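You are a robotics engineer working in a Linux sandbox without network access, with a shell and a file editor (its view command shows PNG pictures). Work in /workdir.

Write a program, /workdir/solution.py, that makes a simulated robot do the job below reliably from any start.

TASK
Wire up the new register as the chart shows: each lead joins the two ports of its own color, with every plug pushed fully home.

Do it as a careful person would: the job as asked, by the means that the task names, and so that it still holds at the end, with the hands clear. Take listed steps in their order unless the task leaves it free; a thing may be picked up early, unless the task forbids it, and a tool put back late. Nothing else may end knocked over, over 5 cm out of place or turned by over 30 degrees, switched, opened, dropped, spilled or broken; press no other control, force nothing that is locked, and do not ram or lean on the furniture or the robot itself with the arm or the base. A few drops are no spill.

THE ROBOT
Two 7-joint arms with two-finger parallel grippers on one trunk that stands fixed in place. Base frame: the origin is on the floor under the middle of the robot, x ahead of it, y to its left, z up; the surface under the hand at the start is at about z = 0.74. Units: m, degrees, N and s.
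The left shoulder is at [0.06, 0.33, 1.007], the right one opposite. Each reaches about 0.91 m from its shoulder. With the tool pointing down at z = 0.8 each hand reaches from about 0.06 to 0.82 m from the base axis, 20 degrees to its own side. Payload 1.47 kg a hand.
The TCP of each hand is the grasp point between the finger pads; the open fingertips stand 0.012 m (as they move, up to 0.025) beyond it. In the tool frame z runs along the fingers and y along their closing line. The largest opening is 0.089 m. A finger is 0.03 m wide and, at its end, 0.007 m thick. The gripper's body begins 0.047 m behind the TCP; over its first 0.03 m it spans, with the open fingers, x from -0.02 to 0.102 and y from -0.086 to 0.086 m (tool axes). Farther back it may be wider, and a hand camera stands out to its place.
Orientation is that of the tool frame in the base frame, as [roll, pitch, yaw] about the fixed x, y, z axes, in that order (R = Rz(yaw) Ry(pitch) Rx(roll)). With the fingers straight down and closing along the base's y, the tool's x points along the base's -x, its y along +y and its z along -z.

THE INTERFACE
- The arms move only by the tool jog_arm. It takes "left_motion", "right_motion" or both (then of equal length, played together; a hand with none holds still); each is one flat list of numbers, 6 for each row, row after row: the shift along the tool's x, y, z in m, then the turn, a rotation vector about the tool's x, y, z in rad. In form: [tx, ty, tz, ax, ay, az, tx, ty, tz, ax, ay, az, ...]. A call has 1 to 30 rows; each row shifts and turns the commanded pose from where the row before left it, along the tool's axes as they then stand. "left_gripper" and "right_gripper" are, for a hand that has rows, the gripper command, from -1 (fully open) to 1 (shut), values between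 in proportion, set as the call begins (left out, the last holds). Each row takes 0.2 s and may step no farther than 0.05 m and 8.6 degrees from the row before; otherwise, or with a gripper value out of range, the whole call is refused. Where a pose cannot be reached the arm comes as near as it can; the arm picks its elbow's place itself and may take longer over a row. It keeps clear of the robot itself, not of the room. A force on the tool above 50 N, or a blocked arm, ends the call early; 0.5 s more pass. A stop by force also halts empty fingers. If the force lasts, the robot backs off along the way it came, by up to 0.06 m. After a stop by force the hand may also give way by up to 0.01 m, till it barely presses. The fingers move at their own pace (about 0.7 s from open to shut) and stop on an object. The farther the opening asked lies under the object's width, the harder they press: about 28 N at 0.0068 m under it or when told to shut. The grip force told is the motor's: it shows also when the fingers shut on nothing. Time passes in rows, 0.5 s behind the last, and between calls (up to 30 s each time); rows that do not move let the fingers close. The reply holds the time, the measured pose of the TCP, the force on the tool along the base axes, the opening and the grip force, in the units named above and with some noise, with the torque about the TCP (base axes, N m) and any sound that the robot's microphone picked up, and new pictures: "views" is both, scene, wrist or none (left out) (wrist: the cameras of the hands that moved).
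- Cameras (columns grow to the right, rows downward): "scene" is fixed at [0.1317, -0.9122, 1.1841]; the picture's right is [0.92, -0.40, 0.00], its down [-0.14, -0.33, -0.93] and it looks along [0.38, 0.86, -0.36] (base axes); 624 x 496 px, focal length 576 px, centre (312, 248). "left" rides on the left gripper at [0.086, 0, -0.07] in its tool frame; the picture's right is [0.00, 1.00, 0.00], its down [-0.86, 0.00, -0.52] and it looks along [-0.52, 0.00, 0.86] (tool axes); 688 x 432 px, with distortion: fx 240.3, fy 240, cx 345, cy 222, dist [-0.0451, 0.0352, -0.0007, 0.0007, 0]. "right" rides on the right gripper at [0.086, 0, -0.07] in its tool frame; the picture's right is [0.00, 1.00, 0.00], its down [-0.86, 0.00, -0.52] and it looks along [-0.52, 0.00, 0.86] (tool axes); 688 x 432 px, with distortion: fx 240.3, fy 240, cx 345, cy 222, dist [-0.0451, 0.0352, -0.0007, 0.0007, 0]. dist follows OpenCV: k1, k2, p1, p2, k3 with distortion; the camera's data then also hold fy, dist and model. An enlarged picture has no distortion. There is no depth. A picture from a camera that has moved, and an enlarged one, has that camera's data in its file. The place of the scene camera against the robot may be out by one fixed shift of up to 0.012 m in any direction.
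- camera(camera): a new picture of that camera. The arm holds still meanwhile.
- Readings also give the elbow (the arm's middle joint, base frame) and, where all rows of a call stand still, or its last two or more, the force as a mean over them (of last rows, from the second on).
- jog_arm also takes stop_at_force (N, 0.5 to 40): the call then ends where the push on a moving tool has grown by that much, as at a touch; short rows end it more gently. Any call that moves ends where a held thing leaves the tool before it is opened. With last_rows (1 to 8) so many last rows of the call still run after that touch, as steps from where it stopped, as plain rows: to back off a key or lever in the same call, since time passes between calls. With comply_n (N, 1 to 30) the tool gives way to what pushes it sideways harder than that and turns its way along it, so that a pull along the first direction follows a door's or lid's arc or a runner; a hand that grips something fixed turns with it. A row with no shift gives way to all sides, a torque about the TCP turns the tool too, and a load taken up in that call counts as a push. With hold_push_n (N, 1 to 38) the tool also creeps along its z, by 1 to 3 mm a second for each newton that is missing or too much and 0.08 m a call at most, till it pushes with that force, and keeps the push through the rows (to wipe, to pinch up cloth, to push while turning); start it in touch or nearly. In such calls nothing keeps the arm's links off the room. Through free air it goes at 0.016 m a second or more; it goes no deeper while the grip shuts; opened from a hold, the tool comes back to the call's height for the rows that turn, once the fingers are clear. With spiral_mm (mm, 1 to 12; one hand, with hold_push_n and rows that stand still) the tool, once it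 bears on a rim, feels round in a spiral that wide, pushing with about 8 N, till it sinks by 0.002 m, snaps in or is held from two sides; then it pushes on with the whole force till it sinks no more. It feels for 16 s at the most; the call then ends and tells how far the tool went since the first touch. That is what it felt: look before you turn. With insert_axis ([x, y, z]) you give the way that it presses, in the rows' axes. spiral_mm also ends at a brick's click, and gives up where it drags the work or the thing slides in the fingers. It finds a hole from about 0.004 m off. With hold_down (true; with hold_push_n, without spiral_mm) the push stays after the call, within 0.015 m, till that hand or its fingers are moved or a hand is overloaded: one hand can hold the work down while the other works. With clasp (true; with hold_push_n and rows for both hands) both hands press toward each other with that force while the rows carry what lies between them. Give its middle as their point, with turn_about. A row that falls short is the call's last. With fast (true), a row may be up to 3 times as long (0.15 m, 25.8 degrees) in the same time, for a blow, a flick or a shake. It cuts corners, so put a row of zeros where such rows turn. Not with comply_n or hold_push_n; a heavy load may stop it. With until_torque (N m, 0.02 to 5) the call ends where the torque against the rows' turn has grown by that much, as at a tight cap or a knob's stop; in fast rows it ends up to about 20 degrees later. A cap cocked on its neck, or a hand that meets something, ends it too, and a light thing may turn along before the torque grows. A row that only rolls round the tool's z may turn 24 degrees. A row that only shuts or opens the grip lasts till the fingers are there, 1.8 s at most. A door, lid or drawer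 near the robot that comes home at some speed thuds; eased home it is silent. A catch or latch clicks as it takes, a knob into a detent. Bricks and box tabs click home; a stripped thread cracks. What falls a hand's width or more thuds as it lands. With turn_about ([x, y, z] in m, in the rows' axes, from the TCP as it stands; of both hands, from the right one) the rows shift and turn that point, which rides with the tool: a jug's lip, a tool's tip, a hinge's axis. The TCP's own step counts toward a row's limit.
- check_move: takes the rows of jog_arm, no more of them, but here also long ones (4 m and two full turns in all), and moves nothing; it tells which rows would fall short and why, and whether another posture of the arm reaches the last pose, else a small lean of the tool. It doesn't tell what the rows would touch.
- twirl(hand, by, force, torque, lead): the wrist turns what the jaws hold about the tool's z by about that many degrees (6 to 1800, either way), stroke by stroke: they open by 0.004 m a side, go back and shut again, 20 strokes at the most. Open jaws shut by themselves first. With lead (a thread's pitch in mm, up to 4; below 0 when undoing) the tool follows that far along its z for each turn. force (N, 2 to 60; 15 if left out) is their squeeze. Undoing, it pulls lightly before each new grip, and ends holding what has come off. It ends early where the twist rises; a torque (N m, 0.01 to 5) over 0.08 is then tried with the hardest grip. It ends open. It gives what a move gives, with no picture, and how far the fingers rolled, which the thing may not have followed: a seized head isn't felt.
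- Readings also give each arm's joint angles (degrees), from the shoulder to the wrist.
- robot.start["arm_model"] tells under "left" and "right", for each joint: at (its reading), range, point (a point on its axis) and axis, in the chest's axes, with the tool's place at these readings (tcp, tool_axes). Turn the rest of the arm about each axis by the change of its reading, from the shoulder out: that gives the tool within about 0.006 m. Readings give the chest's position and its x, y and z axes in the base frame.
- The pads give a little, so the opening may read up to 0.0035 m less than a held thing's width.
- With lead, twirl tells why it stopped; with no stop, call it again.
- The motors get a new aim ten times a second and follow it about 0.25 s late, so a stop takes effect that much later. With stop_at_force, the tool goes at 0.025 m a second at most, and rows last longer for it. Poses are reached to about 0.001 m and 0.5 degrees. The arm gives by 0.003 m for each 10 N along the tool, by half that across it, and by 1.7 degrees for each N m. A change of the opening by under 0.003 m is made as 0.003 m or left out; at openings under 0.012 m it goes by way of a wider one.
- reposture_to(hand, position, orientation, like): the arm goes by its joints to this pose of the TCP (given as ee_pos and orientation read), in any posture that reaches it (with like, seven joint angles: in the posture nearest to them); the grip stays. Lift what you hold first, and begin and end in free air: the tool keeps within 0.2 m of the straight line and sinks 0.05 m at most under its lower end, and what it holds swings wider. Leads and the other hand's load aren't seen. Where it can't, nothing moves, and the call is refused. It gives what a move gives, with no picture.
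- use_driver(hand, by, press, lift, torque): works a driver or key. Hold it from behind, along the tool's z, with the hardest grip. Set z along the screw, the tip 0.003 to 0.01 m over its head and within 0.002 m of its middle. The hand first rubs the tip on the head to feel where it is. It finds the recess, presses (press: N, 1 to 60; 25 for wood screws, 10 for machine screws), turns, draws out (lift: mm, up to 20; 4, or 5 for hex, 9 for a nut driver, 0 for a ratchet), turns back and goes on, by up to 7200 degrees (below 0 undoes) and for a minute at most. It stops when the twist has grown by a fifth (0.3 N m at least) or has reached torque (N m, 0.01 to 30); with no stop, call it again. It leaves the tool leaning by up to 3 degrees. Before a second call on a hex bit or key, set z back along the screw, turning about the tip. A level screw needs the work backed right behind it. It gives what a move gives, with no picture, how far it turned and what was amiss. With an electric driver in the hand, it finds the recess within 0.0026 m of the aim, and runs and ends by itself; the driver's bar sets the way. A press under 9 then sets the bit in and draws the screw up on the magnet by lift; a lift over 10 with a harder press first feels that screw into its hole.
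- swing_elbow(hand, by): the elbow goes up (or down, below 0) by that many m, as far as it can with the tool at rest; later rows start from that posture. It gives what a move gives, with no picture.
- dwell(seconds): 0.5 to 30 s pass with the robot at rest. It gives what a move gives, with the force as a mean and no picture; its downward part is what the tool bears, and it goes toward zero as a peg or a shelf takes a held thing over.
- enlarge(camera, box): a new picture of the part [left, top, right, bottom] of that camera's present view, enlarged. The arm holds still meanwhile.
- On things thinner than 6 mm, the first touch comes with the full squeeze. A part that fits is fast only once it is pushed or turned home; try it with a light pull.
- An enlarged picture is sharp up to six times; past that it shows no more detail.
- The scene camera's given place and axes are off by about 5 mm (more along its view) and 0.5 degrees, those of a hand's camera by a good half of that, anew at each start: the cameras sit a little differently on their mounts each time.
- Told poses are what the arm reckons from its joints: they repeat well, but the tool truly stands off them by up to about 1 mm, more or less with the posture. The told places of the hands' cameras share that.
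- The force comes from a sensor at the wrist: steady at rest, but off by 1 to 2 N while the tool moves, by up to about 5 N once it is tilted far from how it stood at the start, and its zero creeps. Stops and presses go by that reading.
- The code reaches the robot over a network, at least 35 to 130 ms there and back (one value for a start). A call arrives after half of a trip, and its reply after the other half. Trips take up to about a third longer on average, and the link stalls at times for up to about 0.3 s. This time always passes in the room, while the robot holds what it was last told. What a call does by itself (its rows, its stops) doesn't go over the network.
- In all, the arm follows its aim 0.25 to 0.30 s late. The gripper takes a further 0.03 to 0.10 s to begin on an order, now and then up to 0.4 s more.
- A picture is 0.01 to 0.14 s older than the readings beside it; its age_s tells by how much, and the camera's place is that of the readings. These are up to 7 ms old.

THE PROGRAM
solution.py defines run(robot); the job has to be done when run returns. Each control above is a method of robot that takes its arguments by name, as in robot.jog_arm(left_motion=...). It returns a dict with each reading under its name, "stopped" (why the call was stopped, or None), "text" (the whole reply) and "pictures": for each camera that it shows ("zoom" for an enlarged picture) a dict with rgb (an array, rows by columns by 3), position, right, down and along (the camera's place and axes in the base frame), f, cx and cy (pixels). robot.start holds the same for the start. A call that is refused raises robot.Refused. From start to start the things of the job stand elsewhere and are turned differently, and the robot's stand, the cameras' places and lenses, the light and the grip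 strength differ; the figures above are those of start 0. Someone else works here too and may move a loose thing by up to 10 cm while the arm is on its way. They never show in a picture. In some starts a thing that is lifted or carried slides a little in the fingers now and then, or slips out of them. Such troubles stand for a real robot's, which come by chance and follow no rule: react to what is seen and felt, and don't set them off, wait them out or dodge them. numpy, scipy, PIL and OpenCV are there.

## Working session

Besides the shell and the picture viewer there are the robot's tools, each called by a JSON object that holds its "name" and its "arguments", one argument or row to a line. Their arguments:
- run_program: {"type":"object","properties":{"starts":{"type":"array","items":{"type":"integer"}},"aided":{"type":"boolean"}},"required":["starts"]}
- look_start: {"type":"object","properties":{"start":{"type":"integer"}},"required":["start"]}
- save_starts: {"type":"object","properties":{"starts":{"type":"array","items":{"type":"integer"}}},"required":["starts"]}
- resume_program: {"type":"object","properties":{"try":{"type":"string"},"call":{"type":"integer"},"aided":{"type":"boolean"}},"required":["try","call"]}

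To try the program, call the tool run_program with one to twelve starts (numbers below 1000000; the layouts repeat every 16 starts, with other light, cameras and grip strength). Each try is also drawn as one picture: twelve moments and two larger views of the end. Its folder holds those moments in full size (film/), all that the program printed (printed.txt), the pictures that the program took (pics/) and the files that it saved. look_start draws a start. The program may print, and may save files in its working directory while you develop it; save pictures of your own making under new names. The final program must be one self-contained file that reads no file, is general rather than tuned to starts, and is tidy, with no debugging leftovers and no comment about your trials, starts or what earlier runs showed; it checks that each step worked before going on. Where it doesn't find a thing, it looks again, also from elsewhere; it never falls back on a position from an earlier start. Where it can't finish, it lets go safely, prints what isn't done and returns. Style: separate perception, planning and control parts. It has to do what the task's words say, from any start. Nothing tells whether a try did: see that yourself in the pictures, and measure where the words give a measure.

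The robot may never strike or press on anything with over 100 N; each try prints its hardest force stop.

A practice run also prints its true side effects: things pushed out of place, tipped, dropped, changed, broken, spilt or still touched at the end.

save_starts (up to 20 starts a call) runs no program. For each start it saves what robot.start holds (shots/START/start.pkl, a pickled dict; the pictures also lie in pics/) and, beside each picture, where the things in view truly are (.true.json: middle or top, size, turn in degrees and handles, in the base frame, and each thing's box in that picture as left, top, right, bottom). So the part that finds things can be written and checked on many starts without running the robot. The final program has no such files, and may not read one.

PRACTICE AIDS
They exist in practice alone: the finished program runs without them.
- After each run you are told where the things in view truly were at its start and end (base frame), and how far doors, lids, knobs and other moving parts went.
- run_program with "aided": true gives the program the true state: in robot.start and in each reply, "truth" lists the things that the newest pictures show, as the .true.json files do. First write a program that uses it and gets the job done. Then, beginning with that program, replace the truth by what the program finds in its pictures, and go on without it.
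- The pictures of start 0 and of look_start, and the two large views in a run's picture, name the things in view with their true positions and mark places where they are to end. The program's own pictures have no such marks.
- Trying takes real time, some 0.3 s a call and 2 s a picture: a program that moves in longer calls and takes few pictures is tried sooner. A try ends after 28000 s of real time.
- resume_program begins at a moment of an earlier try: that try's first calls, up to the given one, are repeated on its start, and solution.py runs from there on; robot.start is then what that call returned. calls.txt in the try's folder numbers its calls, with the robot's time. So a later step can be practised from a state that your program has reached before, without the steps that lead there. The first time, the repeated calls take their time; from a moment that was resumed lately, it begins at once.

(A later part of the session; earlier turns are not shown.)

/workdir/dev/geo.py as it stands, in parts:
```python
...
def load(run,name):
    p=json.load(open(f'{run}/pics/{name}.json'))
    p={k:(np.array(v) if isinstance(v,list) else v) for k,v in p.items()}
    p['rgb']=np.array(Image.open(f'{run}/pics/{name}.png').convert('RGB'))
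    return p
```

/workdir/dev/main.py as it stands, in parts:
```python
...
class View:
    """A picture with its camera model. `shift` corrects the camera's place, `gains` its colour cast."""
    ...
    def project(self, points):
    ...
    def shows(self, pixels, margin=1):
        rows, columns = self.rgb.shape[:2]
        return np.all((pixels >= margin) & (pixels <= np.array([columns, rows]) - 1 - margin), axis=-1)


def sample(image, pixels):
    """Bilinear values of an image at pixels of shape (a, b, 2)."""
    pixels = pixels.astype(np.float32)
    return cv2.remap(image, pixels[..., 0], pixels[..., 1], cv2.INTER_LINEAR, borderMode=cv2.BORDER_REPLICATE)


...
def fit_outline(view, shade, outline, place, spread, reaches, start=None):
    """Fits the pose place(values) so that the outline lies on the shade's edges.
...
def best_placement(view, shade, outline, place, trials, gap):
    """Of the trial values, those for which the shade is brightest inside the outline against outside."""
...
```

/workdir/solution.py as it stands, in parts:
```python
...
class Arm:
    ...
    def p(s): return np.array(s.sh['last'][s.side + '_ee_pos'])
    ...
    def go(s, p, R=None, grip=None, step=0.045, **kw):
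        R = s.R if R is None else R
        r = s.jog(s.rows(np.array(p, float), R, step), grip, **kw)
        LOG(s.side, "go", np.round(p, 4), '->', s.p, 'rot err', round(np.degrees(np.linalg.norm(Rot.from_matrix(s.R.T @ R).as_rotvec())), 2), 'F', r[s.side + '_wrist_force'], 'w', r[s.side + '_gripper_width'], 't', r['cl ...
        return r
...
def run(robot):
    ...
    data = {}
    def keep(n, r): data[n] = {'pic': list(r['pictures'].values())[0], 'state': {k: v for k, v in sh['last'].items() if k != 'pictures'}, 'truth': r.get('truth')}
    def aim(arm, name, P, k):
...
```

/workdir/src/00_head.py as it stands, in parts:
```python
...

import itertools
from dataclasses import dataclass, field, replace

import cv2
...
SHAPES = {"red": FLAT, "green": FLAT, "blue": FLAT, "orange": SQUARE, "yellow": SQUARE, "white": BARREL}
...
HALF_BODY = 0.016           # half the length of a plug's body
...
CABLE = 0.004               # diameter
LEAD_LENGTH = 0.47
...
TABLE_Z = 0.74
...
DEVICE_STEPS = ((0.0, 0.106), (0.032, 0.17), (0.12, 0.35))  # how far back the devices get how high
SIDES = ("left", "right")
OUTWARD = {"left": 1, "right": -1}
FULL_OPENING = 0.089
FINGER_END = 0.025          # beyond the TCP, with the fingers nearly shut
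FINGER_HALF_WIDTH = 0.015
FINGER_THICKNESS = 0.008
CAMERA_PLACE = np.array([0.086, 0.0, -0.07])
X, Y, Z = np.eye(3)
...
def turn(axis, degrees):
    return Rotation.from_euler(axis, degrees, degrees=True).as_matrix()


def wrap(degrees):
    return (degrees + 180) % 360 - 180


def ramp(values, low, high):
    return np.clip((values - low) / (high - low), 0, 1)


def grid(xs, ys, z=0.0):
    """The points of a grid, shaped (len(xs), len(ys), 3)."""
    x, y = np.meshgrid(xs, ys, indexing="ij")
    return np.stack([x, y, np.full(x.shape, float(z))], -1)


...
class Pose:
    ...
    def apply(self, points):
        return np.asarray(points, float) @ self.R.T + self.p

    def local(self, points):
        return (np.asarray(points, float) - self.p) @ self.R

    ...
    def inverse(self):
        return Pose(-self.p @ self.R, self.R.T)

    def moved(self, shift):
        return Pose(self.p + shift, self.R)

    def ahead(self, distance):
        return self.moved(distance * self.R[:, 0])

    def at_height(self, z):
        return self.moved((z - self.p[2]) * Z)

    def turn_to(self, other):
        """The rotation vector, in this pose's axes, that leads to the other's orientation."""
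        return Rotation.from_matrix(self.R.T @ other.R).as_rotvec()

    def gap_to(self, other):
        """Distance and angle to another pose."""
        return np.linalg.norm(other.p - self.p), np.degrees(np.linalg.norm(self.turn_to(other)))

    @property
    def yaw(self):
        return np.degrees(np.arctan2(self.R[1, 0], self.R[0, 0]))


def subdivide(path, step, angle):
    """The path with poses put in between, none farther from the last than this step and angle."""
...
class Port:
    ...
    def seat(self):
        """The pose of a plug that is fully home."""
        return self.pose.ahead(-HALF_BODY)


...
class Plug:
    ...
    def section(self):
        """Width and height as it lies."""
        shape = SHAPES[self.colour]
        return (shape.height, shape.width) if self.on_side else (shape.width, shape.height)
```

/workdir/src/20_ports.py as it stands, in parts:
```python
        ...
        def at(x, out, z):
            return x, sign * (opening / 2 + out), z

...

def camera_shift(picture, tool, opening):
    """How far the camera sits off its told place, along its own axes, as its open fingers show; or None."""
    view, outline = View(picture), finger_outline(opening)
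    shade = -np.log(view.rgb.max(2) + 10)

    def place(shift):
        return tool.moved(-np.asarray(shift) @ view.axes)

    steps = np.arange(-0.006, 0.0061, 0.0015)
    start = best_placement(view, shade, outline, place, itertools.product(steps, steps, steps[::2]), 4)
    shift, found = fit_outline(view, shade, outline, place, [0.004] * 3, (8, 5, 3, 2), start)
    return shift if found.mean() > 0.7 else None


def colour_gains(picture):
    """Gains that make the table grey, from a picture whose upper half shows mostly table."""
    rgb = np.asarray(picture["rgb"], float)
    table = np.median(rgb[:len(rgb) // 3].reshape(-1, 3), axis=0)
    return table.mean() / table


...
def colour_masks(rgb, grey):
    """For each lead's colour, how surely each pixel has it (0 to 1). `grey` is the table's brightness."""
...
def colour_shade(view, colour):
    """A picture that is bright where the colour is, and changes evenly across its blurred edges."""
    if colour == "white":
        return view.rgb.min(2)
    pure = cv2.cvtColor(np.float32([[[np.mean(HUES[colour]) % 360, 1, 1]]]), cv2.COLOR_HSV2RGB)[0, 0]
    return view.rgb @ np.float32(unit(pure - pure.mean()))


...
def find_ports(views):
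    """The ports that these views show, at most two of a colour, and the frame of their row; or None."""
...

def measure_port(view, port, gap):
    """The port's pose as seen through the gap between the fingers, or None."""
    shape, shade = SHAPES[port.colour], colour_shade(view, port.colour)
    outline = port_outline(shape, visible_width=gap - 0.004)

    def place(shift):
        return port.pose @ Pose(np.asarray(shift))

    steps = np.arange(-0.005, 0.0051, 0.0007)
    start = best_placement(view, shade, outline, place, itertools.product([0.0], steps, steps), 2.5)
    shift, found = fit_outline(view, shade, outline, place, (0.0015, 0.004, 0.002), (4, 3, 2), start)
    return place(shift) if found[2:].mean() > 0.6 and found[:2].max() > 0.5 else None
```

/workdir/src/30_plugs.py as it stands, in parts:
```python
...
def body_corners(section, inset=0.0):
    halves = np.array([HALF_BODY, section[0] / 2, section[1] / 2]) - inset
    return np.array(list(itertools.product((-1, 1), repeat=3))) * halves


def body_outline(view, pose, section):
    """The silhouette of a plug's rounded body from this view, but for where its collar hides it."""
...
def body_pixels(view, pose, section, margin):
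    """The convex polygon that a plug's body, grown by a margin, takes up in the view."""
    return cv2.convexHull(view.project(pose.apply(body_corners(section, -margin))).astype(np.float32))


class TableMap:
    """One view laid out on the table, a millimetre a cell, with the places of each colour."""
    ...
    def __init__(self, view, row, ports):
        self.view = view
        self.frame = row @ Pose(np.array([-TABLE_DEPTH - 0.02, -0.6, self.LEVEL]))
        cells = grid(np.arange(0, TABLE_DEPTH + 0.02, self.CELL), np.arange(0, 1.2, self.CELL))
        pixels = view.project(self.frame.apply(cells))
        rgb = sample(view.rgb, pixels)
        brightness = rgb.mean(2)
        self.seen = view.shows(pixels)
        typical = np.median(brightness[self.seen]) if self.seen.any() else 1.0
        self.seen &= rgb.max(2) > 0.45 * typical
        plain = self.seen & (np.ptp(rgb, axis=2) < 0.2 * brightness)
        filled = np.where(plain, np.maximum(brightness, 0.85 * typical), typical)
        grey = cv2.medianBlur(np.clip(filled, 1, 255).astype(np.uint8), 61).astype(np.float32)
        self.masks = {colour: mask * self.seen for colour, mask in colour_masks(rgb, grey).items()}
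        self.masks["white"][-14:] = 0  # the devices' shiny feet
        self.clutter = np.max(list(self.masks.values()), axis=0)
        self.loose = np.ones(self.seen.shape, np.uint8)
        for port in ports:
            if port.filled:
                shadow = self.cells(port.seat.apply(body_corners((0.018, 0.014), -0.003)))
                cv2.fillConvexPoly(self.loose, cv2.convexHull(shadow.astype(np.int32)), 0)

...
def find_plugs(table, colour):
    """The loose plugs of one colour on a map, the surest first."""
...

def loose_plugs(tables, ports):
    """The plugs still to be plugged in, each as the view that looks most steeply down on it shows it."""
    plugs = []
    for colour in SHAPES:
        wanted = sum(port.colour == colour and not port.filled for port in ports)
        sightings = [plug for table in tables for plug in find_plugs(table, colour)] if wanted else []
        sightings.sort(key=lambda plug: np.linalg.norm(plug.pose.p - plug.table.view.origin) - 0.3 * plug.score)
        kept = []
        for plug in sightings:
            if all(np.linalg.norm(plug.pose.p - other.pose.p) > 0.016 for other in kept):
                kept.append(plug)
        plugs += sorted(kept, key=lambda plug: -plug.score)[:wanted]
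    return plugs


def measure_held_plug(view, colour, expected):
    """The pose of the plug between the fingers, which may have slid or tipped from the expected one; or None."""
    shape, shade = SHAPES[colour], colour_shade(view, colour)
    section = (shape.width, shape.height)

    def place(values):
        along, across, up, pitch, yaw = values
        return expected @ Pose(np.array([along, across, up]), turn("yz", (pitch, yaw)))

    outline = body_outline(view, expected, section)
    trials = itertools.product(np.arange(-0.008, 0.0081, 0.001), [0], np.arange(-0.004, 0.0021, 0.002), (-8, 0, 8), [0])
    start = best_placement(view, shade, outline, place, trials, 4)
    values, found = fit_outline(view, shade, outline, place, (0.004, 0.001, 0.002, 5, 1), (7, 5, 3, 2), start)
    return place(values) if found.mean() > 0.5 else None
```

```bash
cd /workdir; python - <<'E'
import json,glob
for s in range(16):
    zs=[]
    for f in glob.glob(f'shots/{s}/**/*.true.json',recursive=True):
        d=json.load(open(f)); d=d if isinstance(d,list) else d.get('things',d)
        zs+=[(t['name'],t.get('centre',t.get('middle',t.get('top')))) for t in d]
    print(s,sorted({round(c[2],3) for n,c in zs if 'plug' in n and c})[:6],sorted({n for n,c in zs if 'plug' not in n})[:9] if s==0 else '')
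E
python - <<'E'
import re
s=open('/workdir/src/00_head.py').read()
s=s.replace("import itertools\nfrom dataclasses import dataclass, field, replace","import itertools\nfrom collections import Counter\nfrom dataclasses import dataclass, field, replace")
s=s.replace('''CAMERA_PLACE = np''','''SHOULDERS = {side: np.array([0.06, 0.33 * OUTWARD[side], 1.007]) for side in SIDES}
CAMERA_PLACE = np''')
s=s.replace('''    @property
    def yaw(self):
        return np.degrees(np.arctan2(self.R[1, 0], self.R[0, 0]))
''','''    def turned(self, degrees):
        """This pose, turned about the vertical."""
        return Pose(self.p, turn("z", degrees) @ self.R)

    @property
    def yaw(self):
        return azimuth(self.R[:, 0])
''')
s=s.replace('''def ramp(''','''def azimuth(vector):
    return np.degrees(np.arctan2(vector[..., 1], vector[..., 0]))


def ramp(''',1)
open('/workdir/src/00_head.py','w').write(s)

s=open('/workdir/src/20_ports.py').read()
s=s.replace('''    steps = np.arange(-0.005, 0.0051, 0.0007)
    start = best_placement(view, shade, outline, place, itertools.product([0.0], steps, steps), 2.5)
    shift, found = fit_outline(view, shade, outline, place, (0.0015, 0.004, 0.002), (4, 3, 2), start)
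    return place(shift) if found[2:].mean() > 0.6 and found[:2].max() > 0.5 else None
''','''    steps = np.arange(-0.007, 0.0071, 0.0007)
    start = best_placement(view, shade, outline, place, itertools.product(steps, steps, [0.0]), 2.5)
    shift, found = fit_outline(view, shade, outline, place, (0.004, 0.004, 0.0003), (4, 3, 2), start)
    return place(shift) if found[2:].mean() > 0.45 and found[:2].max() > 0.5 else None


def holds_plug(tables, port):
    """Whether the nearest view shows a plug of the port's colour in it."""
    table = min(tables, key=lambda table: np.linalg.norm(table.view.origin - port.pose.p))
    back = grid(np.linspace(-0.013, -0.003, 6), np.linspace(-0.003, 0.003, 4), SHAPES[port.colour].height / 2)
    rgb = sample(table.view.rgb, table.view.project(port.seat.apply(back)))
    return colour_masks(rgb, table.grey)[port.colour].mean() > 0.3
''')
open('/workdir/src/20_ports.py','w').write(s)

s=open('/workdir/src/30_plugs.py').read()
s=s.replace('''        typical = np.median(brightness[self.seen]) if self.seen.any() else 1.0
        self.seen &= rgb.max(2) > 0.45 * typical
        plain = self.seen & (np.ptp(rgb, axis=2) < 0.2 * brightness)
        filled = np.where(plain, np.maximum(brightness, 0.85 * typical), typical)
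''','''        self.grey = np.median(brightness[self.seen]) if self.seen.any() else 1.0
        self.seen &= rgb.max(2) > 0.45 * self.grey
        plain = self.seen & (np.ptp(rgb, axis=2) < 0.2 * brightness)
        filled = np.where(plain, np.maximum(brightness, 0.85 * self.grey), self.grey)
''')
old=s[s.index('def measure_held_plug'):]
new='''def crowding(plug, points):
    """The share of these points, in the plug's frame, at which something other than its own body shows."""
    table, points = plug.table, plug.pose.apply(points.reshape(-1, 3))
    body = body_pixels(table.view, plug.pose, plug.section, 0.002)
    on_body = np.array([cv2.pointPolygonTest(body, tuple(pixel), False) >= 0 for pixel in table.view.project(points)])
    others = table.at(table.others(plug.colour), points)
    return np.mean(np.where(on_body, others, table.at(table.clutter, points)) > 0.5)


def measure_held_plug(view, colour, expected):
    """The pose of the plug between the fingers, which may have slid or tipped from the expected one; or None."""
    shape, shade = SHAPES[colour], colour_shade(view, colour)

    def place(values):
        along, across, up, pitch, yaw, widening = values
        return expected @ Pose(np.array([along, across, up]), turn("yz", (pitch, yaw)) * (1, 1 + widening, 1))

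    outline = body_outline(view, expected, (shape.width, shape.height))
    trials = itertools.product(np.arange(-0.009, 0.0091, 0.001), [0], (-0.004, -0.002, 0, 0.002), [0], [0], [0])
    start = best_placement(view, shade, outline, place, trials, 4)
    values, found = fit_outline(view, shade, outline, place, (0.004, 0.0005, 0.0005, 0.5, 0.3, 0.1), (7, 5, 3, 2), start)
    return place(np.r_[values[:5], 0]) if found.mean() > 0.4 else None
'''
s=s.replace(old,new)
open('/workdir/src/30_plugs.py','w').write(s)
E
cat > src/40_plan.py <<'E'


# ----------------------------------------------------------------------------
# Planning: poses and paths of the hand
# ----------------------------------------------------------------------------

DOWN = np.diag([-1.0, 1.0, -1.0])   # fingers down, the camera behind them
HOVER = 0.065                       # the height of the last look and of carrying
LANE = 0.10                         # this far from the devices the hand can turn freely
STAND_OFF = 0.030                   # how far before its seat a plug is lined up
GRIP_SETBACK = 0.005                # the fingers' middle behind that of the body
SPARE_OPENING = 0.010


def camera_pose(place, heading, tilt):
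    """The tool's pose that puts its camera at this place. A tilt above zero lets it look farther ahead."""
    R = turn("z", heading) @ turn("y", -tilt) @ DOWN
    return Pose(np.asarray(place) - R @ CAMERA_PLACE, R)


def overview_pose(row, side, shift=(0.0, 0.0)):
    """The pose from which a hand sees its half of the table, with its wrist in the middle of its range."""
    place = row.apply([shift[0] - 0.15, OUTWARD[side] * (0.24 + shift[1]), 0.34])
    return camera_pose(place, row.yaw + 180, -16)


def parking_pose(side):
    return Pose(SHOULDERS[side] + (0.26, 0.17 * OUTWARD[side], 0), turn("z", 180) @ DOWN)


def hand_points(opening):
    """The hand's outermost points, in the tool's frame."""
    finger, knuckle = opening / 2 + FINGER_THICKNESS, 0.054 + 0.36 * opening
    corners = [(0.015, finger, FINGER_END), (-0.015, finger, FINGER_END), (0.02, knuckle, -0.045),
               (-0.02, knuckle, -0.045), (-0.02, knuckle, -0.075), (0.02, knuckle, -0.075), (-0.038, 0.04, -0.077),
               (-0.053, 0.03, -0.083), (-0.053, 0.03, -0.12), (0.11, 0.03, -0.06), (0.11, 0.03, -0.11)]
    return np.array([(x, sign * y, z) for x, y, z in corners for sign in (1, -1)])


def is_clear(row, tool, opening):
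    """Whether the hand keeps off the devices, their feet and the table."""
    depth, _, height = row.local(tool.apply(hand_points(opening))).T
    in_device = [(depth > back - 0.005) & (height < top + 0.003) for back, top in DEVICE_STEPS]
    return not np.any(in_device) and np.all(depth[:4] < -0.014) and np.all(height[4:] > 0.015)


def in_lane(row, tool, distance=LANE):
    """This pose, drawn back from the devices to at least that distance."""
    return tool.moved(-max(row.local(tool.p)[0] + distance, 0) * row.R[:, 0])


def swing(start, end, degrees):
    """Poses from start to end that turn the way round that is nearest to so many degrees."""
    degrees += wrap(end.yaw - start.yaw - degrees)
    count = int(abs(degrees) // 90) + 1
    shares = np.arange(1, count + 1) / count
    return [Pose(start.p + share * (end.p - start.p), end.turned((share - 1) * degrees).R) for share in shares]


def approach_path(row, start, tool, degrees):
    """From high over the table to the hover over this pose."""
    hover = tool.moved(HOVER * Z)
    return swing(start, in_lane(row, hover.moved(0.04 * Z), 0.14), degrees) + [hover]


def carry_path(row, start, end, degrees):
    """From a grip on the table, over the other leads, down to this pose."""
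    lifted = start.moved(HOVER * Z)
    above = end.at_height(max(lifted.p[2], end.p[2]))
    return [lifted, in_lane(row, lifted), *swing(in_lane(row, lifted), in_lane(row, above), degrees), above, end]


@dataclass(frozen=True)
class Grip:
    """How the hand takes a plug: tilted back along it, leaning sideways, or with the camera on its tip's side."""
    tilt: float = 5.0
    lean: float = 0.0
    is_reversed: bool = False

    def tool(self, plug, rise=0.0005):
        """The tool's pose, with the lowest corner of the open fingers so far over the table."""
        R = plug.pose.R @ turn("x", self.lean) @ turn("z", 180 * self.is_reversed) @ turn("y", -self.tilt) @ DOWN
        tool = Pose(plug.pose.ahead(-GRIP_SETBACK).p - (FINGER_END - 0.004) * R[:, 2], R)
        lowest = tool.apply(hand_points(opening_for(plug))[:4])[:, 2].min()
        return tool.moved((TABLE_Z + rise - lowest) * Z)

    def fits(self, row, plug):
        tool = self.tool(plug)
        return all(is_clear(row, tool.moved(rise * Z), opening_for(plug)) for rise in (0, 0.02, 0.04, HOVER))


def opening_for(plug):
    return SHAPES[plug.colour].width + SPARE_OPENING


def finger_room(plug):
    """How much of other things lies where the fingers come down, and how much across the plug itself."""
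    width, height = plug.section
    along = np.arange(-FINGER_HALF_WIDTH, FINGER_HALF_WIDTH, 0.002) - GRIP_SETBACK
    beside = np.arange(width / 2 + 0.002, opening_for(plug) / 2 + FINGER_THICKNESS, 0.0015)
    top = grid(np.arange(-0.013, 0.0131, 0.001), np.linspace(0.002 - width / 2, width / 2 - 0.002, 6), height / 2)
    return crowding(plug, grid(along, np.r_[beside, -beside], CABLE / 2 - height / 2)), crowding(plug, top)


# ----------------------------------------------------------------------------
# Planning: what to do next
# ----------------------------------------------------------------------------

INSERTING_GRIPS = (Grip(), Grip(tilt=13))
MOVING_GRIPS = tuple(Grip(0, lean, is_reversed) for lean in (0, 14, -14, 24, -24) for is_reversed in (False, True))


@dataclass
class Job:
    """One plug's way to `target`: the seat of its port or, if there is no port, a better place on the table."""
    side: str
    plug: Plug
    grip: Grip
    target: Pose
    port: Port
    reaching_turn: float    # of the hand, from the overview to the grip
    carrying_turn: float
    cost: float

    @property
    def kind(self):
        return self.plug.colour, self.port, self.side, self.grip

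    def tools(self):
        """The tool's poses at the grip and at the target."""
        start = self.grip.tool(self.plug)
        return start, self.target @ self.plug.pose.inverse() @ start

    def trial_path(self, row, start):
        """The whole way, with some turn and push to spare at both of its ends."""
        grip, end = self.tools()
        spare = 4 * np.sign(self.reaching_turn + self.carrying_turn)
        beyond = end.moved(0.02 * self.target.R[:, 0] * (self.port is not None)).turned(spare)
        return [*approach_path(row, start, grip, self.reaching_turn), grip.turned(4 * np.sign(self.reaching_turn)),
                *carry_path(row, grip, end, self.carrying_turn), beyond]


def strain(side, tool, turned):
    """How near a pose, turned so far from the overview, is to the arm's limits; from 1 on it is beyond them."""
    reach = tool.p - 0.25 * tool.R[:, 2] - SHOULDERS[side]
    wrist = abs(azimuth(reach) - 12 * OUTWARD[side] - turned)
    return max(0, (wrist - 165) / 75, (np.linalg.norm(reach[:2]) - 0.60) / 0.15)


def jobs_for(row, plug, grips, target, port, carrying_turn, cost):
    """The ways to bring a plug to a target with either hand, but for those that are plainly out of reach."""
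    for grip in grips:
        if grip.fits(row, plug):
            start, end = Job(None, plug, grip, target, port, 0, 0, 0).tools()
            nearest = wrap(start.yaw - row.yaw)
            for side, turned in itertools.product(SIDES, (nearest, nearest - np.copysign(360, nearest))):
                effort = max(strain(side, start, turned), strain(side, end, turned + carrying_turn))
                awkward = (abs(grip.lean) + abs(grip.tilt - 5)) / 25
                if effort < 1:
                    yield Job(side, plug, grip, target, port, turned, carrying_turn, cost + effort + awkward)


def port_side(port, ports):
    """1 for the left one of a colour's two ports, -1 for the right one."""
    return 1 if port.pose.p[1] > mate_of(port, ports).pose.p[1] else -1


def mate_of(thing, things):
    return next((other for other in things if other.colour == thing.colour and other is not thing), None)


def end_side(plug, plugs):
    """1 if the plug is the left end of its lead's loop, looking the way that it points, else -1."""
    headings = np.unwrap(azimuth(np.diff(plug.cable, axis=0)), period=360)
    bend = (headings[-1] - headings[0]) / 90 if len(headings) else 0
    mate = mate_of(plug, plugs)
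    return 1 if bend - (np.clip(plug.pose.local(mate.pose.p)[1] / 0.04, -1, 1) if mate else 0) > 0 else -1


def turn_into(port, ports, pose):
    """The turn that lines a plug up with its port and leaves the lead in a plain loop."""
    bias = 45 * port_side(port, ports)
    return -(wrap(pose.yaw - port.pose.yaw - bias) + bias)


def port_for(plug, plugs, ports):
    """The plug's port: the one that is left, or the one on its own side of the loop."""
    free = [port for port in ports if port.colour == plug.colour and not port.filled]
    return max(free, key=lambda port: port_side(port, ports) * end_side(plug, plugs))


def urgency_cost(row, plug, plugs, ports):
    """A lead that is begun is finished first; then come those near the devices, before others cover them."""
    is_begun = any(port.filled for port in ports if port.colour == plug.colour)
    distance = np.mean([-row.local(other.pose.p)[0] for other in plugs if other.colour == plug.colour])
    return 0 if is_begun else 2 + 25 * distance


def inserting_jobs(row, plug, port, ports, cost):
    distance = np.linalg.norm(port.pose.p - plug.pose.p)
    return jobs_for(row, plug, INSERTING_GRIPS, port.seat, port, turn_into(port, ports, plug.pose), cost + distance)


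def resting_places(row, plug, port, ports, tables):
    """Places near a plug to lay it down at, from which it could go straight to its port: (cost, pose, turn)."""
    anchor = mate_of(port, ports)
    whole_turn = turn_into(port, ports, plug.pose)
    around = grid(np.arange(-0.04, 0.036, 0.004), np.arange(-0.028, 0.0281, 0.004))
    depth, across, height = row.local(plug.pose.p)
    places = []
    for x, y in itertools.product(np.arange(-0.24, -0.089, 0.025), across + np.arange(-0.15, 0.151, 0.03)):
        spot = row.apply([x, y, height])
        if anchor.filled and np.linalg.norm(spot - anchor.pose.p) > 0.7 * LEAD_LENGTH:
            continue
        table = min(tables, key=lambda table: np.linalg.norm(table.view.origin - spot))
        others = table.others(plug.colour)
        for share in (0, 0.4, 0.7, 1):
            pose = Pose(spot, plug.pose.turned(share * whole_turn).R)
            pushed_back = max(0, -plug.pose.local(spot)[0])
            cost = (8 * table.at(others, pose.apply(around)).mean() + 4 * np.linalg.norm(spot - plug.pose.p)
                    + 8 * pushed_back + abs(share * whole_turn) / 300 + 5 * max(0, x + 0.12))
            places.append((cost, pose, share * whole_turn))
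    return sorted(places, key=lambda place: place[0])


def moving_jobs(row, plug, port, ports, tables, is_possible):
    """Ways to lay a plug down at the few best places from which a hand can plug it in."""
    def next_jobs(pose):
        jobs = inserting_jobs(row, replace(plug, pose=pose, on_side=False), port, ports, 0)
        return sorted((job for job in jobs if job.grip == Grip()), key=lambda job: job.cost)

    ranked = []
    for cost, pose, turned in resting_places(row, plug, port, ports, tables)[:120]:
        if np.linalg.norm(pose.p - plug.pose.p) > 0.03 or abs(turned) > 30:
            ranked += [(cost + job.cost, job, turned) for job in next_jobs(pose)[:1]]
    for cost, following, turned in sorted(ranked, key=lambda entry: entry[0])[:8]:
        if is_possible(following):
            jobs = jobs_for(row, plug, MOVING_GRIPS, following.plug.pose, None, turned, cost)
            yield from sorted(jobs, key=lambda job: job.cost)[:4]


def choose_job(row, plugs, ports, tables, setbacks, is_possible):
    """The next job, or None. `is_possible` tells whether the arm can follow a job's whole path."""
    options = []
    for plug in plugs:
        port, (beside, across) = port_for(plug, plugs, ports), finger_room(plug)
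        cost = urgency_cost(row, plug, plugs, ports) + 4 * beside + 25 * across + setbacks[plug.colour]
        if not plug.on_side:
            options += [(job.cost + setbacks[job.kind], [job]) for job in inserting_jobs(row, plug, port, ports, cost)]
        options.append((cost + 1.5, moving_jobs(row, plug, port, ports, tables, is_possible)))
    for _, jobs in sorted(options, key=lambda option: option[0]):
        for job in jobs:
            if setbacks[job.kind] < 3 and is_possible(job):
                return job
    return None
E
cat > src/50_control.py <<'E'


# ----------------------------------------------------------------------------
# Control: the arms
# ----------------------------------------------------------------------------

class Setback(Exception):
    """A step did not work; the plug is laid down and the table is looked at anew."""


def rows_along(path):
    return [np.r_[start.local(end.p), start.turn_to(end)] for start, end in zip(path, path[1:])]


def motions(rows):
    """The arguments for these rows of each hand, filled up to one length."""
    count = max(map(len, rows.values()))
    return {f"{side}_motion": np.vstack([*own, np.zeros((count - len(own), 6))]).ravel().tolist()
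            for side, own in rows.items()}


class Arms:
    """Both arms, with the latest readings."""

    def __init__(self, robot):
        self.robot, self.readings = robot, robot.start
        self.arm = {side: Arm(self, side) for side in SIDES}

    def jog(self, rows, opening=None, **options):
        """Plays rows, given by side. Returns whether they all ran."""
        grippers = {} if opening is None else {f"{side}_gripper": 1 - 2 * opening[side] / FULL_OPENING for side in opening}
        for first in range(0, max(map(len, rows.values())), 30):
            part = {side: own[first:first + 30] for side, own in rows.items()}
            self.readings = self.robot.jog_arm(**motions(part), **grippers, **options)
            if self.readings["stopped"]:
                return False
        return True

    def follow(self, paths, opening=None, **options):
        rows = {side: rows_along(subdivide([self.arm[side].pose, *path], 0.045, 8)) for side, path in paths.items()}
        return self.jog(rows, opening, **options)

    def can_follow(self, paths):
        rows = {side: rows_along([self.arm[side].pose, *path]) for side, path in paths.items()}
        try:
            return "fall short" not in self.robot.check_move(**motions(rows))["text"]
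        except self.robot.Refused:
            return False


class Arm:
    """One arm, with its gripper and its camera."""

    def __init__(self, arms, side):
        self.arms, self.side = arms, side
        self.lens, self.lens_pose = View(arms.readings["pictures"][side]), self.pose
        self.shift, self.gains = np.zeros(3), np.ones(3)
        self.wrist_sense = np.sign(arms.readings["arm_model"][side]["axis"][-1][2])
        self.easy_posture = None

    def read(self, name):
        return np.array(self.arms.readings[f"{self.side}_{name}"], float)

    @property
    def pose(self):
        return Pose(self.read("ee_pos"), turn("xyz", self.read("orientation")))

    @property
    def unwinding(self):
        """The turn about the vertical that brings the wrist to the middle of its range."""
        return -self.wrist_sense * self.read("joint angles")[-1]

    def follow(self, path, opening=None, **options):
        return self.arms.follow({self.side: path}, None if opening is None else {self.side: opening}, **options)

    def nudge(self, shift, rotation=np.zeros(3), **options):
        """Moves the arm's aim by one small step, given in the base's axes."""
        R = self.pose.R
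        return self.arms.jog({self.side: [np.r_[shift @ R, rotation @ R]]}, **options)

    def set_opening(self, opening):
        self.arms.jog({self.side: [np.zeros(6)] * 2}, {self.side: opening})

    def view(self, picture):
        return View(picture, self.shift, self.gains)

    def picture(self):
        return self.arms.robot.camera(camera=self.side)["pictures"][self.side]

    def enlarged(self, points):
        """An enlarged picture that takes in these points."""
        pixels = self.lens.project(self.lens_pose.apply(self.pose.local(points.reshape(-1, 3))))
        pixels = np.clip(pixels, 0, self.lens.rgb.shape[1::-1])
        box = np.r_[np.floor(pixels.min(0)), np.ceil(pixels.max(0))].astype(int).tolist()
        return self.arms.robot.enlarge(camera=self.side, box=box)["pictures"]["zoom"]


# ----------------------------------------------------------------------------
# Control: looking
# ----------------------------------------------------------------------------

WIDE_OPEN = {side: FULL_OPENING for side in SIDES}


def calibrate(arms):
    """Finds each camera's colour cast and true place from its open fingers, seen against the table."""
    pending = set(SIDES)
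    for x, y in ((0.30, 0.22), (0.24, 0.12), (0.36, 0.32), (0.28, 0.40)):
        arms.follow({side: [camera_pose((x, y * OUTWARD[side], TABLE_Z + 0.34), 0, -12)] for side in SIDES}, WIDE_OPEN)
        for arm in [arms.arm[side] for side in SIDES if side in pending]:
            picture = arm.enlarged(arm.pose.apply([(0.045, 0.07, 0.03), (-0.025, -0.06, 0.0), (0.045, -0.07, 0.03),
                                                   (-0.025, 0.06, 0.0)]))
            shift = camera_shift(picture, arm.pose, float(arm.read("gripper_width")))
            if shift is not None:
                arm.shift, arm.gains = shift, colour_gains(picture)
                pending.remove(arm.side)
        if not pending:
            return


def survey(arms):
    """Looks at the devices' fronts from more and more places till all ports are found. Returns them and their row."""
    views, found = [], None
    for x, left, right in ((0.30, 0.22, -0.32), (0.36, 0.05, -0.48), (0.36, 0.36, -0.14), (0.26, 0.14, -0.24)):
        places = {"left": (x, left, TABLE_Z + 0.31), "right": (x, right, TABLE_Z + 0.31)}
        arms.follow({side: [camera_pose(place, 0, 20)] for side, place in places.items()})
        views += [arm.view(arm.picture()) for arm in arms.arm.values()]
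        found = find_ports(views)
        if found and len(found[0]) == 2 * len(SHAPES):
            break
    return found


def look_over_table(arms, row, ports, shift):
    """Brings both hands to their overviews, in their usual postures, and maps the table."""
    goals = {side: overview_pose(row, side, shift) for side in SIDES}
    paths = {}
    for side, arm in arms.arm.items():
        drawn_back = in_lane(row, arm.pose.at_height(max(arm.pose.p[2], TABLE_Z + 0.13)), 0.14)
        paths[side] = [drawn_back, *swing(drawn_back, goals[side], arm.unwinding)]
    arms.follow(paths, WIDE_OPEN)
    for side, arm in arms.arm.items():
        joints = arm.read("joint angles")
        distance, degrees = arm.pose.gap_to(goals[side])
        if arm.easy_posture is None:
            arm.easy_posture = joints
        if distance > 0.02 or degrees > 8 or np.abs(joints - arm.easy_posture).max() > 60:
            orientation = Rotation.from_matrix(goals[side].R).as_euler("xyz", degrees=True)
            try:
                arms.readings = arms.robot.reposture_to(hand=side, position=goals[side].p.tolist(),
                                                        orientation=orientation.tolist(), like=arm.easy_posture.tolist())
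            except arms.robot.Refused:
                arm.follow([goals[side]])
    return [TableMap(arm.view(arm.picture()), row, ports) for arm in arms.arm.values()]


def look_at_plug(arm, row, ports, plug):
    """The plug as the hand hovering over it sees it."""
    area = plug.pose.apply(grid((-0.055, 0.045), (-0.045, 0.045)))
    for seen in find_plugs(TableMap(arm.view(arm.enlarged(area)), row, ports), plug.colour):
        distance, degrees = seen.pose.gap_to(plug.pose)
        if distance < 0.02 and degrees < 25:
            return seen
    raise Setback("the plug is no longer there")


def look_at_port(arm, port, held):
    """Measures the port and the plug that is held before it. Returns the plug's pose in the tool's frame."""
    expected = arm.pose @ held
    area = np.vstack([expected.apply(body_corners((0.024, 0.02), -0.005)), port.pose.apply([(0, 0, 0.02)])])
    view = arm.view(arm.enlarged(area))
    plug = measure_held_plug(view, port.colour, expected)
    port.pose = measure_port(view, port, SHAPES[port.colour].width) or port.pose
    return arm.pose.inverse() @ plug if plug else held


# ----------------------------------------------------------------------------
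# Control: picking up, laying down and plugging in
# ----------------------------------------------------------------------------

TOUCH = 4.0             # ends a descent
SNAG = 6.0              # ends a carry
RIM_PUSH = 15.0         # a plug that has not begun to slide in by then stands on the rim
HARDEST_PUSH = 40.0
GIVE = 0.0005           # m per N, of the arm along a push


def other_side(side):
    return SIDES[1 - SIDES.index(side)]


def pick_up(arms, row, ports, job):
    """Grips the job's plug, while the other hand makes way. Returns the plug's pose in the tool's frame."""
    arm, idle = arms.arm[job.side], other_side(job.side)
    path = approach_path(row, arm.pose, job.grip.tool(job.plug), job.reaching_turn)
    arms.follow({job.side: path, idle: [parking_pose(idle)]}, {job.side: opening_for(job.plug)})
    if arm.pose.gap_to(path[-1])[0] > 0.01:
        raise Setback("the hand did not get over the plug")
    plug = look_at_plug(arm, row, ports, job.plug)
    beside, _ = finger_room(plug)
    tool = job.grip.tool(plug, rise=CABLE + 0.0005 if beside > 0.04 else 0.0005)
    arm.follow([tool.moved(0.03 * Z)])
    if not arm.follow([tool], stop_at_force=TOUCH):
        arm.nudge(0.001 * Z)
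    if arm.pose.p[2] - job.grip.tool(plug).p[2] > plug.section[1] - 0.004:
        raise Setback("a finger came down on something")
    arm.set_opening(0)
    width, shape = arm.read("gripper_width"), SHAPES[plug.colour]
    if width < shape.height - 0.002 or job.port and abs(width - shape.width) > 0.001:
        raise Setback("the fingers do not hold the plug by its sides")
    held = arm.pose.inverse() @ plug.pose
    squared = job.grip.tool(plug).inverse() @ plug.pose
    return Pose(held.p * (1, 0, 1), squared.R) if job.port else held


def carry(arm, row, held, target, degrees):
    width = arm.read("gripper_width")
    path = carry_path(row, arm.pose, target @ held.inverse(), degrees)
    arm.follow(path, stop_at_force=SNAG)
    if arm.read("gripper_width") < width - 0.003:
        raise Setback("the plug slipped out")
    if arm.pose.gap_to(path[-1])[0] > 0.008:
        raise Setback("the plug did not get to its place")


def let_go(arm):
    """Opens the fingers a little and lifts them straight off."""
    arm.set_opening(min(float(arm.read("gripper_width")) + SPARE_OPENING, FULL_OPENING))
    arm.follow([arm.pose.moved(0.04 * Z)], stop_at_force=2 * SNAG)


def lay_down(arm, row):
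    """Lowers what the hand holds to the table, well before the devices."""
    drawn_back = in_lane(row, arm.pose, 0.12)
    arm.follow([drawn_back], stop_at_force=2 * SNAG)
    arm.follow([arm.pose.at_height(TABLE_Z + FINGER_END + 0.004)], stop_at_force=TOUCH)


def tip_in_port(arm, port, held):
    """Where the held plug's tip is, in the port's frame, and the turn that would line the plug up."""
    plug = arm.pose @ held
    tip = port.pose.local(plug.ahead(HALF_BODY + SHAPES[port.colour].tip).p)
    return tip, plug.R @ plug.turn_to(port.pose)


def line_up(arm, port, held):
    """Brings the tip to just before the hole in ever shorter steps, each of which takes out the last one's miss."""
    for gap in (0.008, 0.004, 0.002):
        arm.follow([port.seat.ahead(-SHAPES[port.colour].tip - gap) @ held.inverse()], stop_at_force=TOUCH)


def push_home(arm, port, held):
    """Pushes step by step, giving way sideways. Returns whether the plug snapped in."""
    rest, touched = arm.read("wrist_force"), None
    for _ in range(45):
        tip, rotation = tip_in_port(arm, port, held)
        force = (arm.read("wrist_force") - rest) @ port.pose.R
        if touched is None and -force[0] > 2.5:
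            touched = tip[0]
        if -force[0] > HARDEST_PUSH or -force[0] > RIM_PUSH and tip[0] < touched + 0.001:
            break
        if tip[0] > SHAPES[port.colour].tip + 0.005:
            break
        step = -0.7 * tip if touched is None else 0.00012 * force
        step[0] = 0.0015 if touched is None else 0.002
        arm.nudge(port.pose.R @ step, 0.5 * rotation)
        if "snap" in arm.arms.readings.get("heard", ""):
            arm.nudge(0.002 * port.pose.R[:, 0])
            unload(arm, rest)
            return True
    unload(arm, rest)
    return False


def unload(arm, rest):
    """Takes the arm's aim back till the hand hardly presses."""
    for _ in range(6):
        force = arm.read("wrist_force") - rest
        if np.linalg.norm(force) < 2.5:
            return
        arm.nudge(0.8 * GIVE * force * (1, 0.4, 0.4))


def feel_home(arm, port):
    """Feels round the rim in a spiral and pushes. Returns whether the plug snapped in."""
    axis = (port.pose.R[:, 0] @ arm.pose.R).tolist()
    arm.arms.jog({arm.side: [np.zeros(6)] * 10}, hold_push_n=25, spiral_mm=4, insert_axis=axis)
    return "snap" in arm.arms.readings.get("heard", "")


def plug_in(arm, port, held):
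    for attempt in range(3):
        held = look_at_port(arm, port, held)
        line_up(arm, port, held)
        if feel_home(arm, port) if attempt else push_home(arm, port, held):
            port.filled = True
            return
        arm.follow([port.seat.ahead(-STAND_OFF) @ held.inverse()])
    raise Setback("the plug did not go in")


def do_job(arms, row, ports, job):
    arm, is_holding = arms.arm[job.side], False
    try:
        held = pick_up(arms, row, ports, job)
        is_holding = True
        if job.port:
            carry(arm, row, held, job.target.ahead(-STAND_OFF), job.carrying_turn)
            plug_in(arm, job.port, held)
        else:
            carry(arm, row, held, job.target.moved(0.001 * Z), job.carrying_turn)
    except Setback:
        if is_holding:
            lay_down(arm, row)
        raise
    finally:
        let_go(arm)


# ----------------------------------------------------------------------------
# The whole job
# ----------------------------------------------------------------------------

MOST_ROUNDS = 45
OTHER_OVERVIEWS = ((0.0, 0.0), (-0.05, -0.10), (0.02, 0.12), (-0.09, 0.04))


def wire_up(arms, row, ports):
    """Plugs in lead after lead, till the pictures show a plug in every port or nothing more can be done."""
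    def is_possible(job):
        idle = other_side(job.side)
        return arms.can_follow({job.side: job.trial_path(row, arms.arm[job.side].pose), idle: [parking_pose(idle)]})

    setbacks, fruitless = Counter(), 0
    for _ in range(MOST_ROUNDS):
        tables = look_over_table(arms, row, ports, OTHER_OVERVIEWS[fruitless])
        if all(port.filled for port in ports):
            return
        job = choose_job(row, loose_plugs(tables, ports), ports, tables, setbacks, is_possible)
        fruitless = 0 if job else fruitless + 1
        if fruitless == len(OTHER_OVERVIEWS):
            return
        if job:
            try:
                do_job(arms, row, ports, job)
            except Setback as setback:
                print(f"{job.plug.colour} lead: {setback}; trying anew")
                setbacks[job.kind] += 1
                setbacks[job.plug.colour] += 0.5


def run(robot):
    arms = Arms(robot)
    calibrate(arms)
    ports, row = survey(arms) or ([], None)
    ports = [port for port in ports if mate_of(port, ports)]
    if ports:
        wire_up(arms, row, ports)
    undone = [colour for colour in SHAPES if sum(port.filled for port in ports if port.colour == colour) < 2]
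    print(f"Not done: the {', '.join(undone)} lead(s)." if undone else "All leads are plugged in.")
E
cat > dev/debug.py <<'E'


# ======================= DEBUG WRAPPER (development only) =======================
import pickle, time, traceback
def LOG(*a):
    with open('log.txt', 'a') as f: print(*a, file=f)
def _r(v, n=1, k=1): return np.round(np.asarray(v, float) * k, n).tolist()
def _ps(p): return 'None' if p is None else f"{_r(p.p, 1, 1000)} {_r(Rotation.from_matrix(p.R).as_euler('xyz', degrees=True))}"
class _Robot:
    def __init__(s, r): s.r, s.start, s.Refused, s.n, s.clock = r, r.start, r.Refused, 0, 0
    def __getattr__(s, name):
        def call(**kw):
            t0 = time.time()
            try: out = getattr(s.r, name)(**kw)
            except s.r.Refused as e:
                LOG('   REFUSED', name, e); raise
            s.n += 1; s.clock = out.get('clock', s.clock)
            opts = {k: (round(v, 3) if isinstance(v, float) else v) for k, v in kw.items() if 'motion' not in k}
            if name == 'check_move': LOG(f'   #{s.n} check', out['text'][:170].replace('\n', ' | '), f'{time.time()-t0:.1f}s')
            elif name in ('camera', 'enlarge'): LOG(f'   #{s.n} {name}', opts, [p['rgb'].shape for p in out['pictures'].values()])
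            else:
                sides = [c for c in SIDES if c + '_motion' in kw or kw.get('hand') == c]
                rows = len(kw.get(sides[0] + '_motion', [])) // 6
                LOG(f'   #{s.n} t{s.clock} {name[:3]}{rows}', *(f"{c[0].upper()} {_r(out[c+'_ee_pos'],1,1000)} {_r(out[c+'_orientation'])} F{_r(out[c+'_wrist_force'])} w{out[c+'_gripper_width']*1000:.1f}" + (f" q{_r(out[c+'_joint angles'],0)}" if rows != 1 else '') for c in sides), opts or '', out.get('heard', ''), out['stopped'] or '')
            return out
        return call
_DUMP = []
def _trace(name, show, dump=None):
    f = globals()[name]
    def g(*a, **k):
        t0 = time.process_time()
        try: out = f(*a, **k)
        except Setback as e:
            LOG(f'{name}: SETBACK {e}'); raise
        LOG(f'{name}:', show(out, *a), f'({time.process_time()-t0:.1f}s)')
        if dump: _DUMP.append((name, _R.n, dump(out, *a))); pickle.dump(_DUMP, open('dump.pkl', 'wb'))
        return out
    globals()[name] = g
def _pp(p): return (p.pose.p, p.pose.R)
def _pl(p): return f"{p.colour}{_r(p.pose.p[:2],0,1000)}h{p.pose.yaw:.0f}s{p.score:.2f}{'SIDE' if p.on_side else ''}r{_r(finger_room(p),2)}"
def _job(j): return 'None' if j is None else f"{j.side} {_pl(j.plug)} {j.grip} -> {'PORT' if j.port else 'REST'} {_r(j.target.p,0,1000)} turns {j.reaching_turn:.0f} {j.carrying_turn:.0f} cost {j.cost:.2f}"
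_trace('camera_shift', lambda o, *a: None if o is None else _r(o, 1, 1000))
_trace('survey', lambda o, a: None if o is None else (_ps(o[1]), [(p.colour, _r(p.pose.p[:2], 1, 1000)) for p in o[0]]),
       lambda o, a: dict(row=(o[1].p, o[1].R), ports=[(p.colour, *_pp(p)) for p in o[0]], cal={c: (m.shift, m.gains) for c, m in a.arm.items()}))
_trace('loose_plugs', lambda o, t, ports: ' '.join(map(_pl, o)) + ' filled ' + ' '.join(f'{p.colour[0]}{int(p.filled)}{int(holds_plug(t, p))}' for p in ports if p.filled or holds_plug(t, p)),
       lambda o, t, ports: dict(filled=[p.filled for p in ports], plugs=[(p.colour, *_pp(p), p.on_side, p.cable) for p in o]))
_trace('choose_job', lambda o, *a: _job(o))
_trace('look_at_plug', lambda o, arm, row, ports, p: _pl(o) + ' moved ' + _ps(p.pose.inverse() @ o.pose))
_trace('pick_up', lambda o, *a: _ps(o))
_trace('measure_held_plug', lambda o, v, c, e: _ps(o and e.inverse() @ o), lambda o, v, c, e: dict(colour=c, expected=(e.p, e.R), out=o and (o.p, o.R)))
_trace('measure_port', lambda o, v, p, g: _ps(o and p.pose.inverse() @ o) + ' at ' + _ps(o), lambda o, v, p, g: dict(colour=p.colour, port=_pp(p), out=o and (o.p, o.R)))
_trace('push_home', lambda o, arm, port, held, *a: f'{o} {port.colour} tip {_r(tip_in_port(arm, port, held)[0], 1, 1000)}')
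_trace('feel_home', lambda o, *a: o)
_trace('do_job', lambda o, *a: 'OK')
_run = run
def run(robot):
    global _R
    _R = _Robot(robot)
    try: _run(_R)
    except Exception:
        LOG(traceback.format_exc()); print(traceback.format_exc()[-600:])
    print('clock', _R.clock, 'calls', _R.n)
E
cat > dev/build.sh <<'E'
#!/bin/bash
# build.sh [clean] [extra file]
cd /workdir
if [ "$1" = clean ]; then cat src/*.py > solution.py; else cat src/*.py dev/debug.py $1 > solution.py; fi
python -c "import solution" && rm -rf __pycache__ && wc -l solution.py
E
chmod +x dev/build.sh; echo 'MOST_ROUNDS = 4' > /tmp/x.py; dev/build.sh /tmp/x.py
```

```text
0 [0.745, 0.746, 0.747] ['blue lead', 'green lead', 'orange lead', 'red lead', 'white lead', 'yellow lead']
1 [0.745, 0.746, 0.747] 
2 [0.745, 0.746, 0.747] 
3 [0.745, 0.746, 0.747] 
4 [0.745, 0.746, 0.747] 
5 [0.745, 0.746, 0.747] 
6 [0.745, 0.746, 0.747] 
7 [0.745, 0.746, 0.747] 
8 [0.745, 0.746, 0.747] 
9 [0.745, 0.746, 0.747] 
10 [0.745, 0.746, 0.747] 
11 [0.745, 0.746, 0.747] 
12 [0.745, 0.746, 0.747] 
13 [0.745, 0.746, 0.747] 
14 [0.745, 0.746, 0.747] 
15 [0.745, 0.746, 0.747] 
1336 solution.py
```

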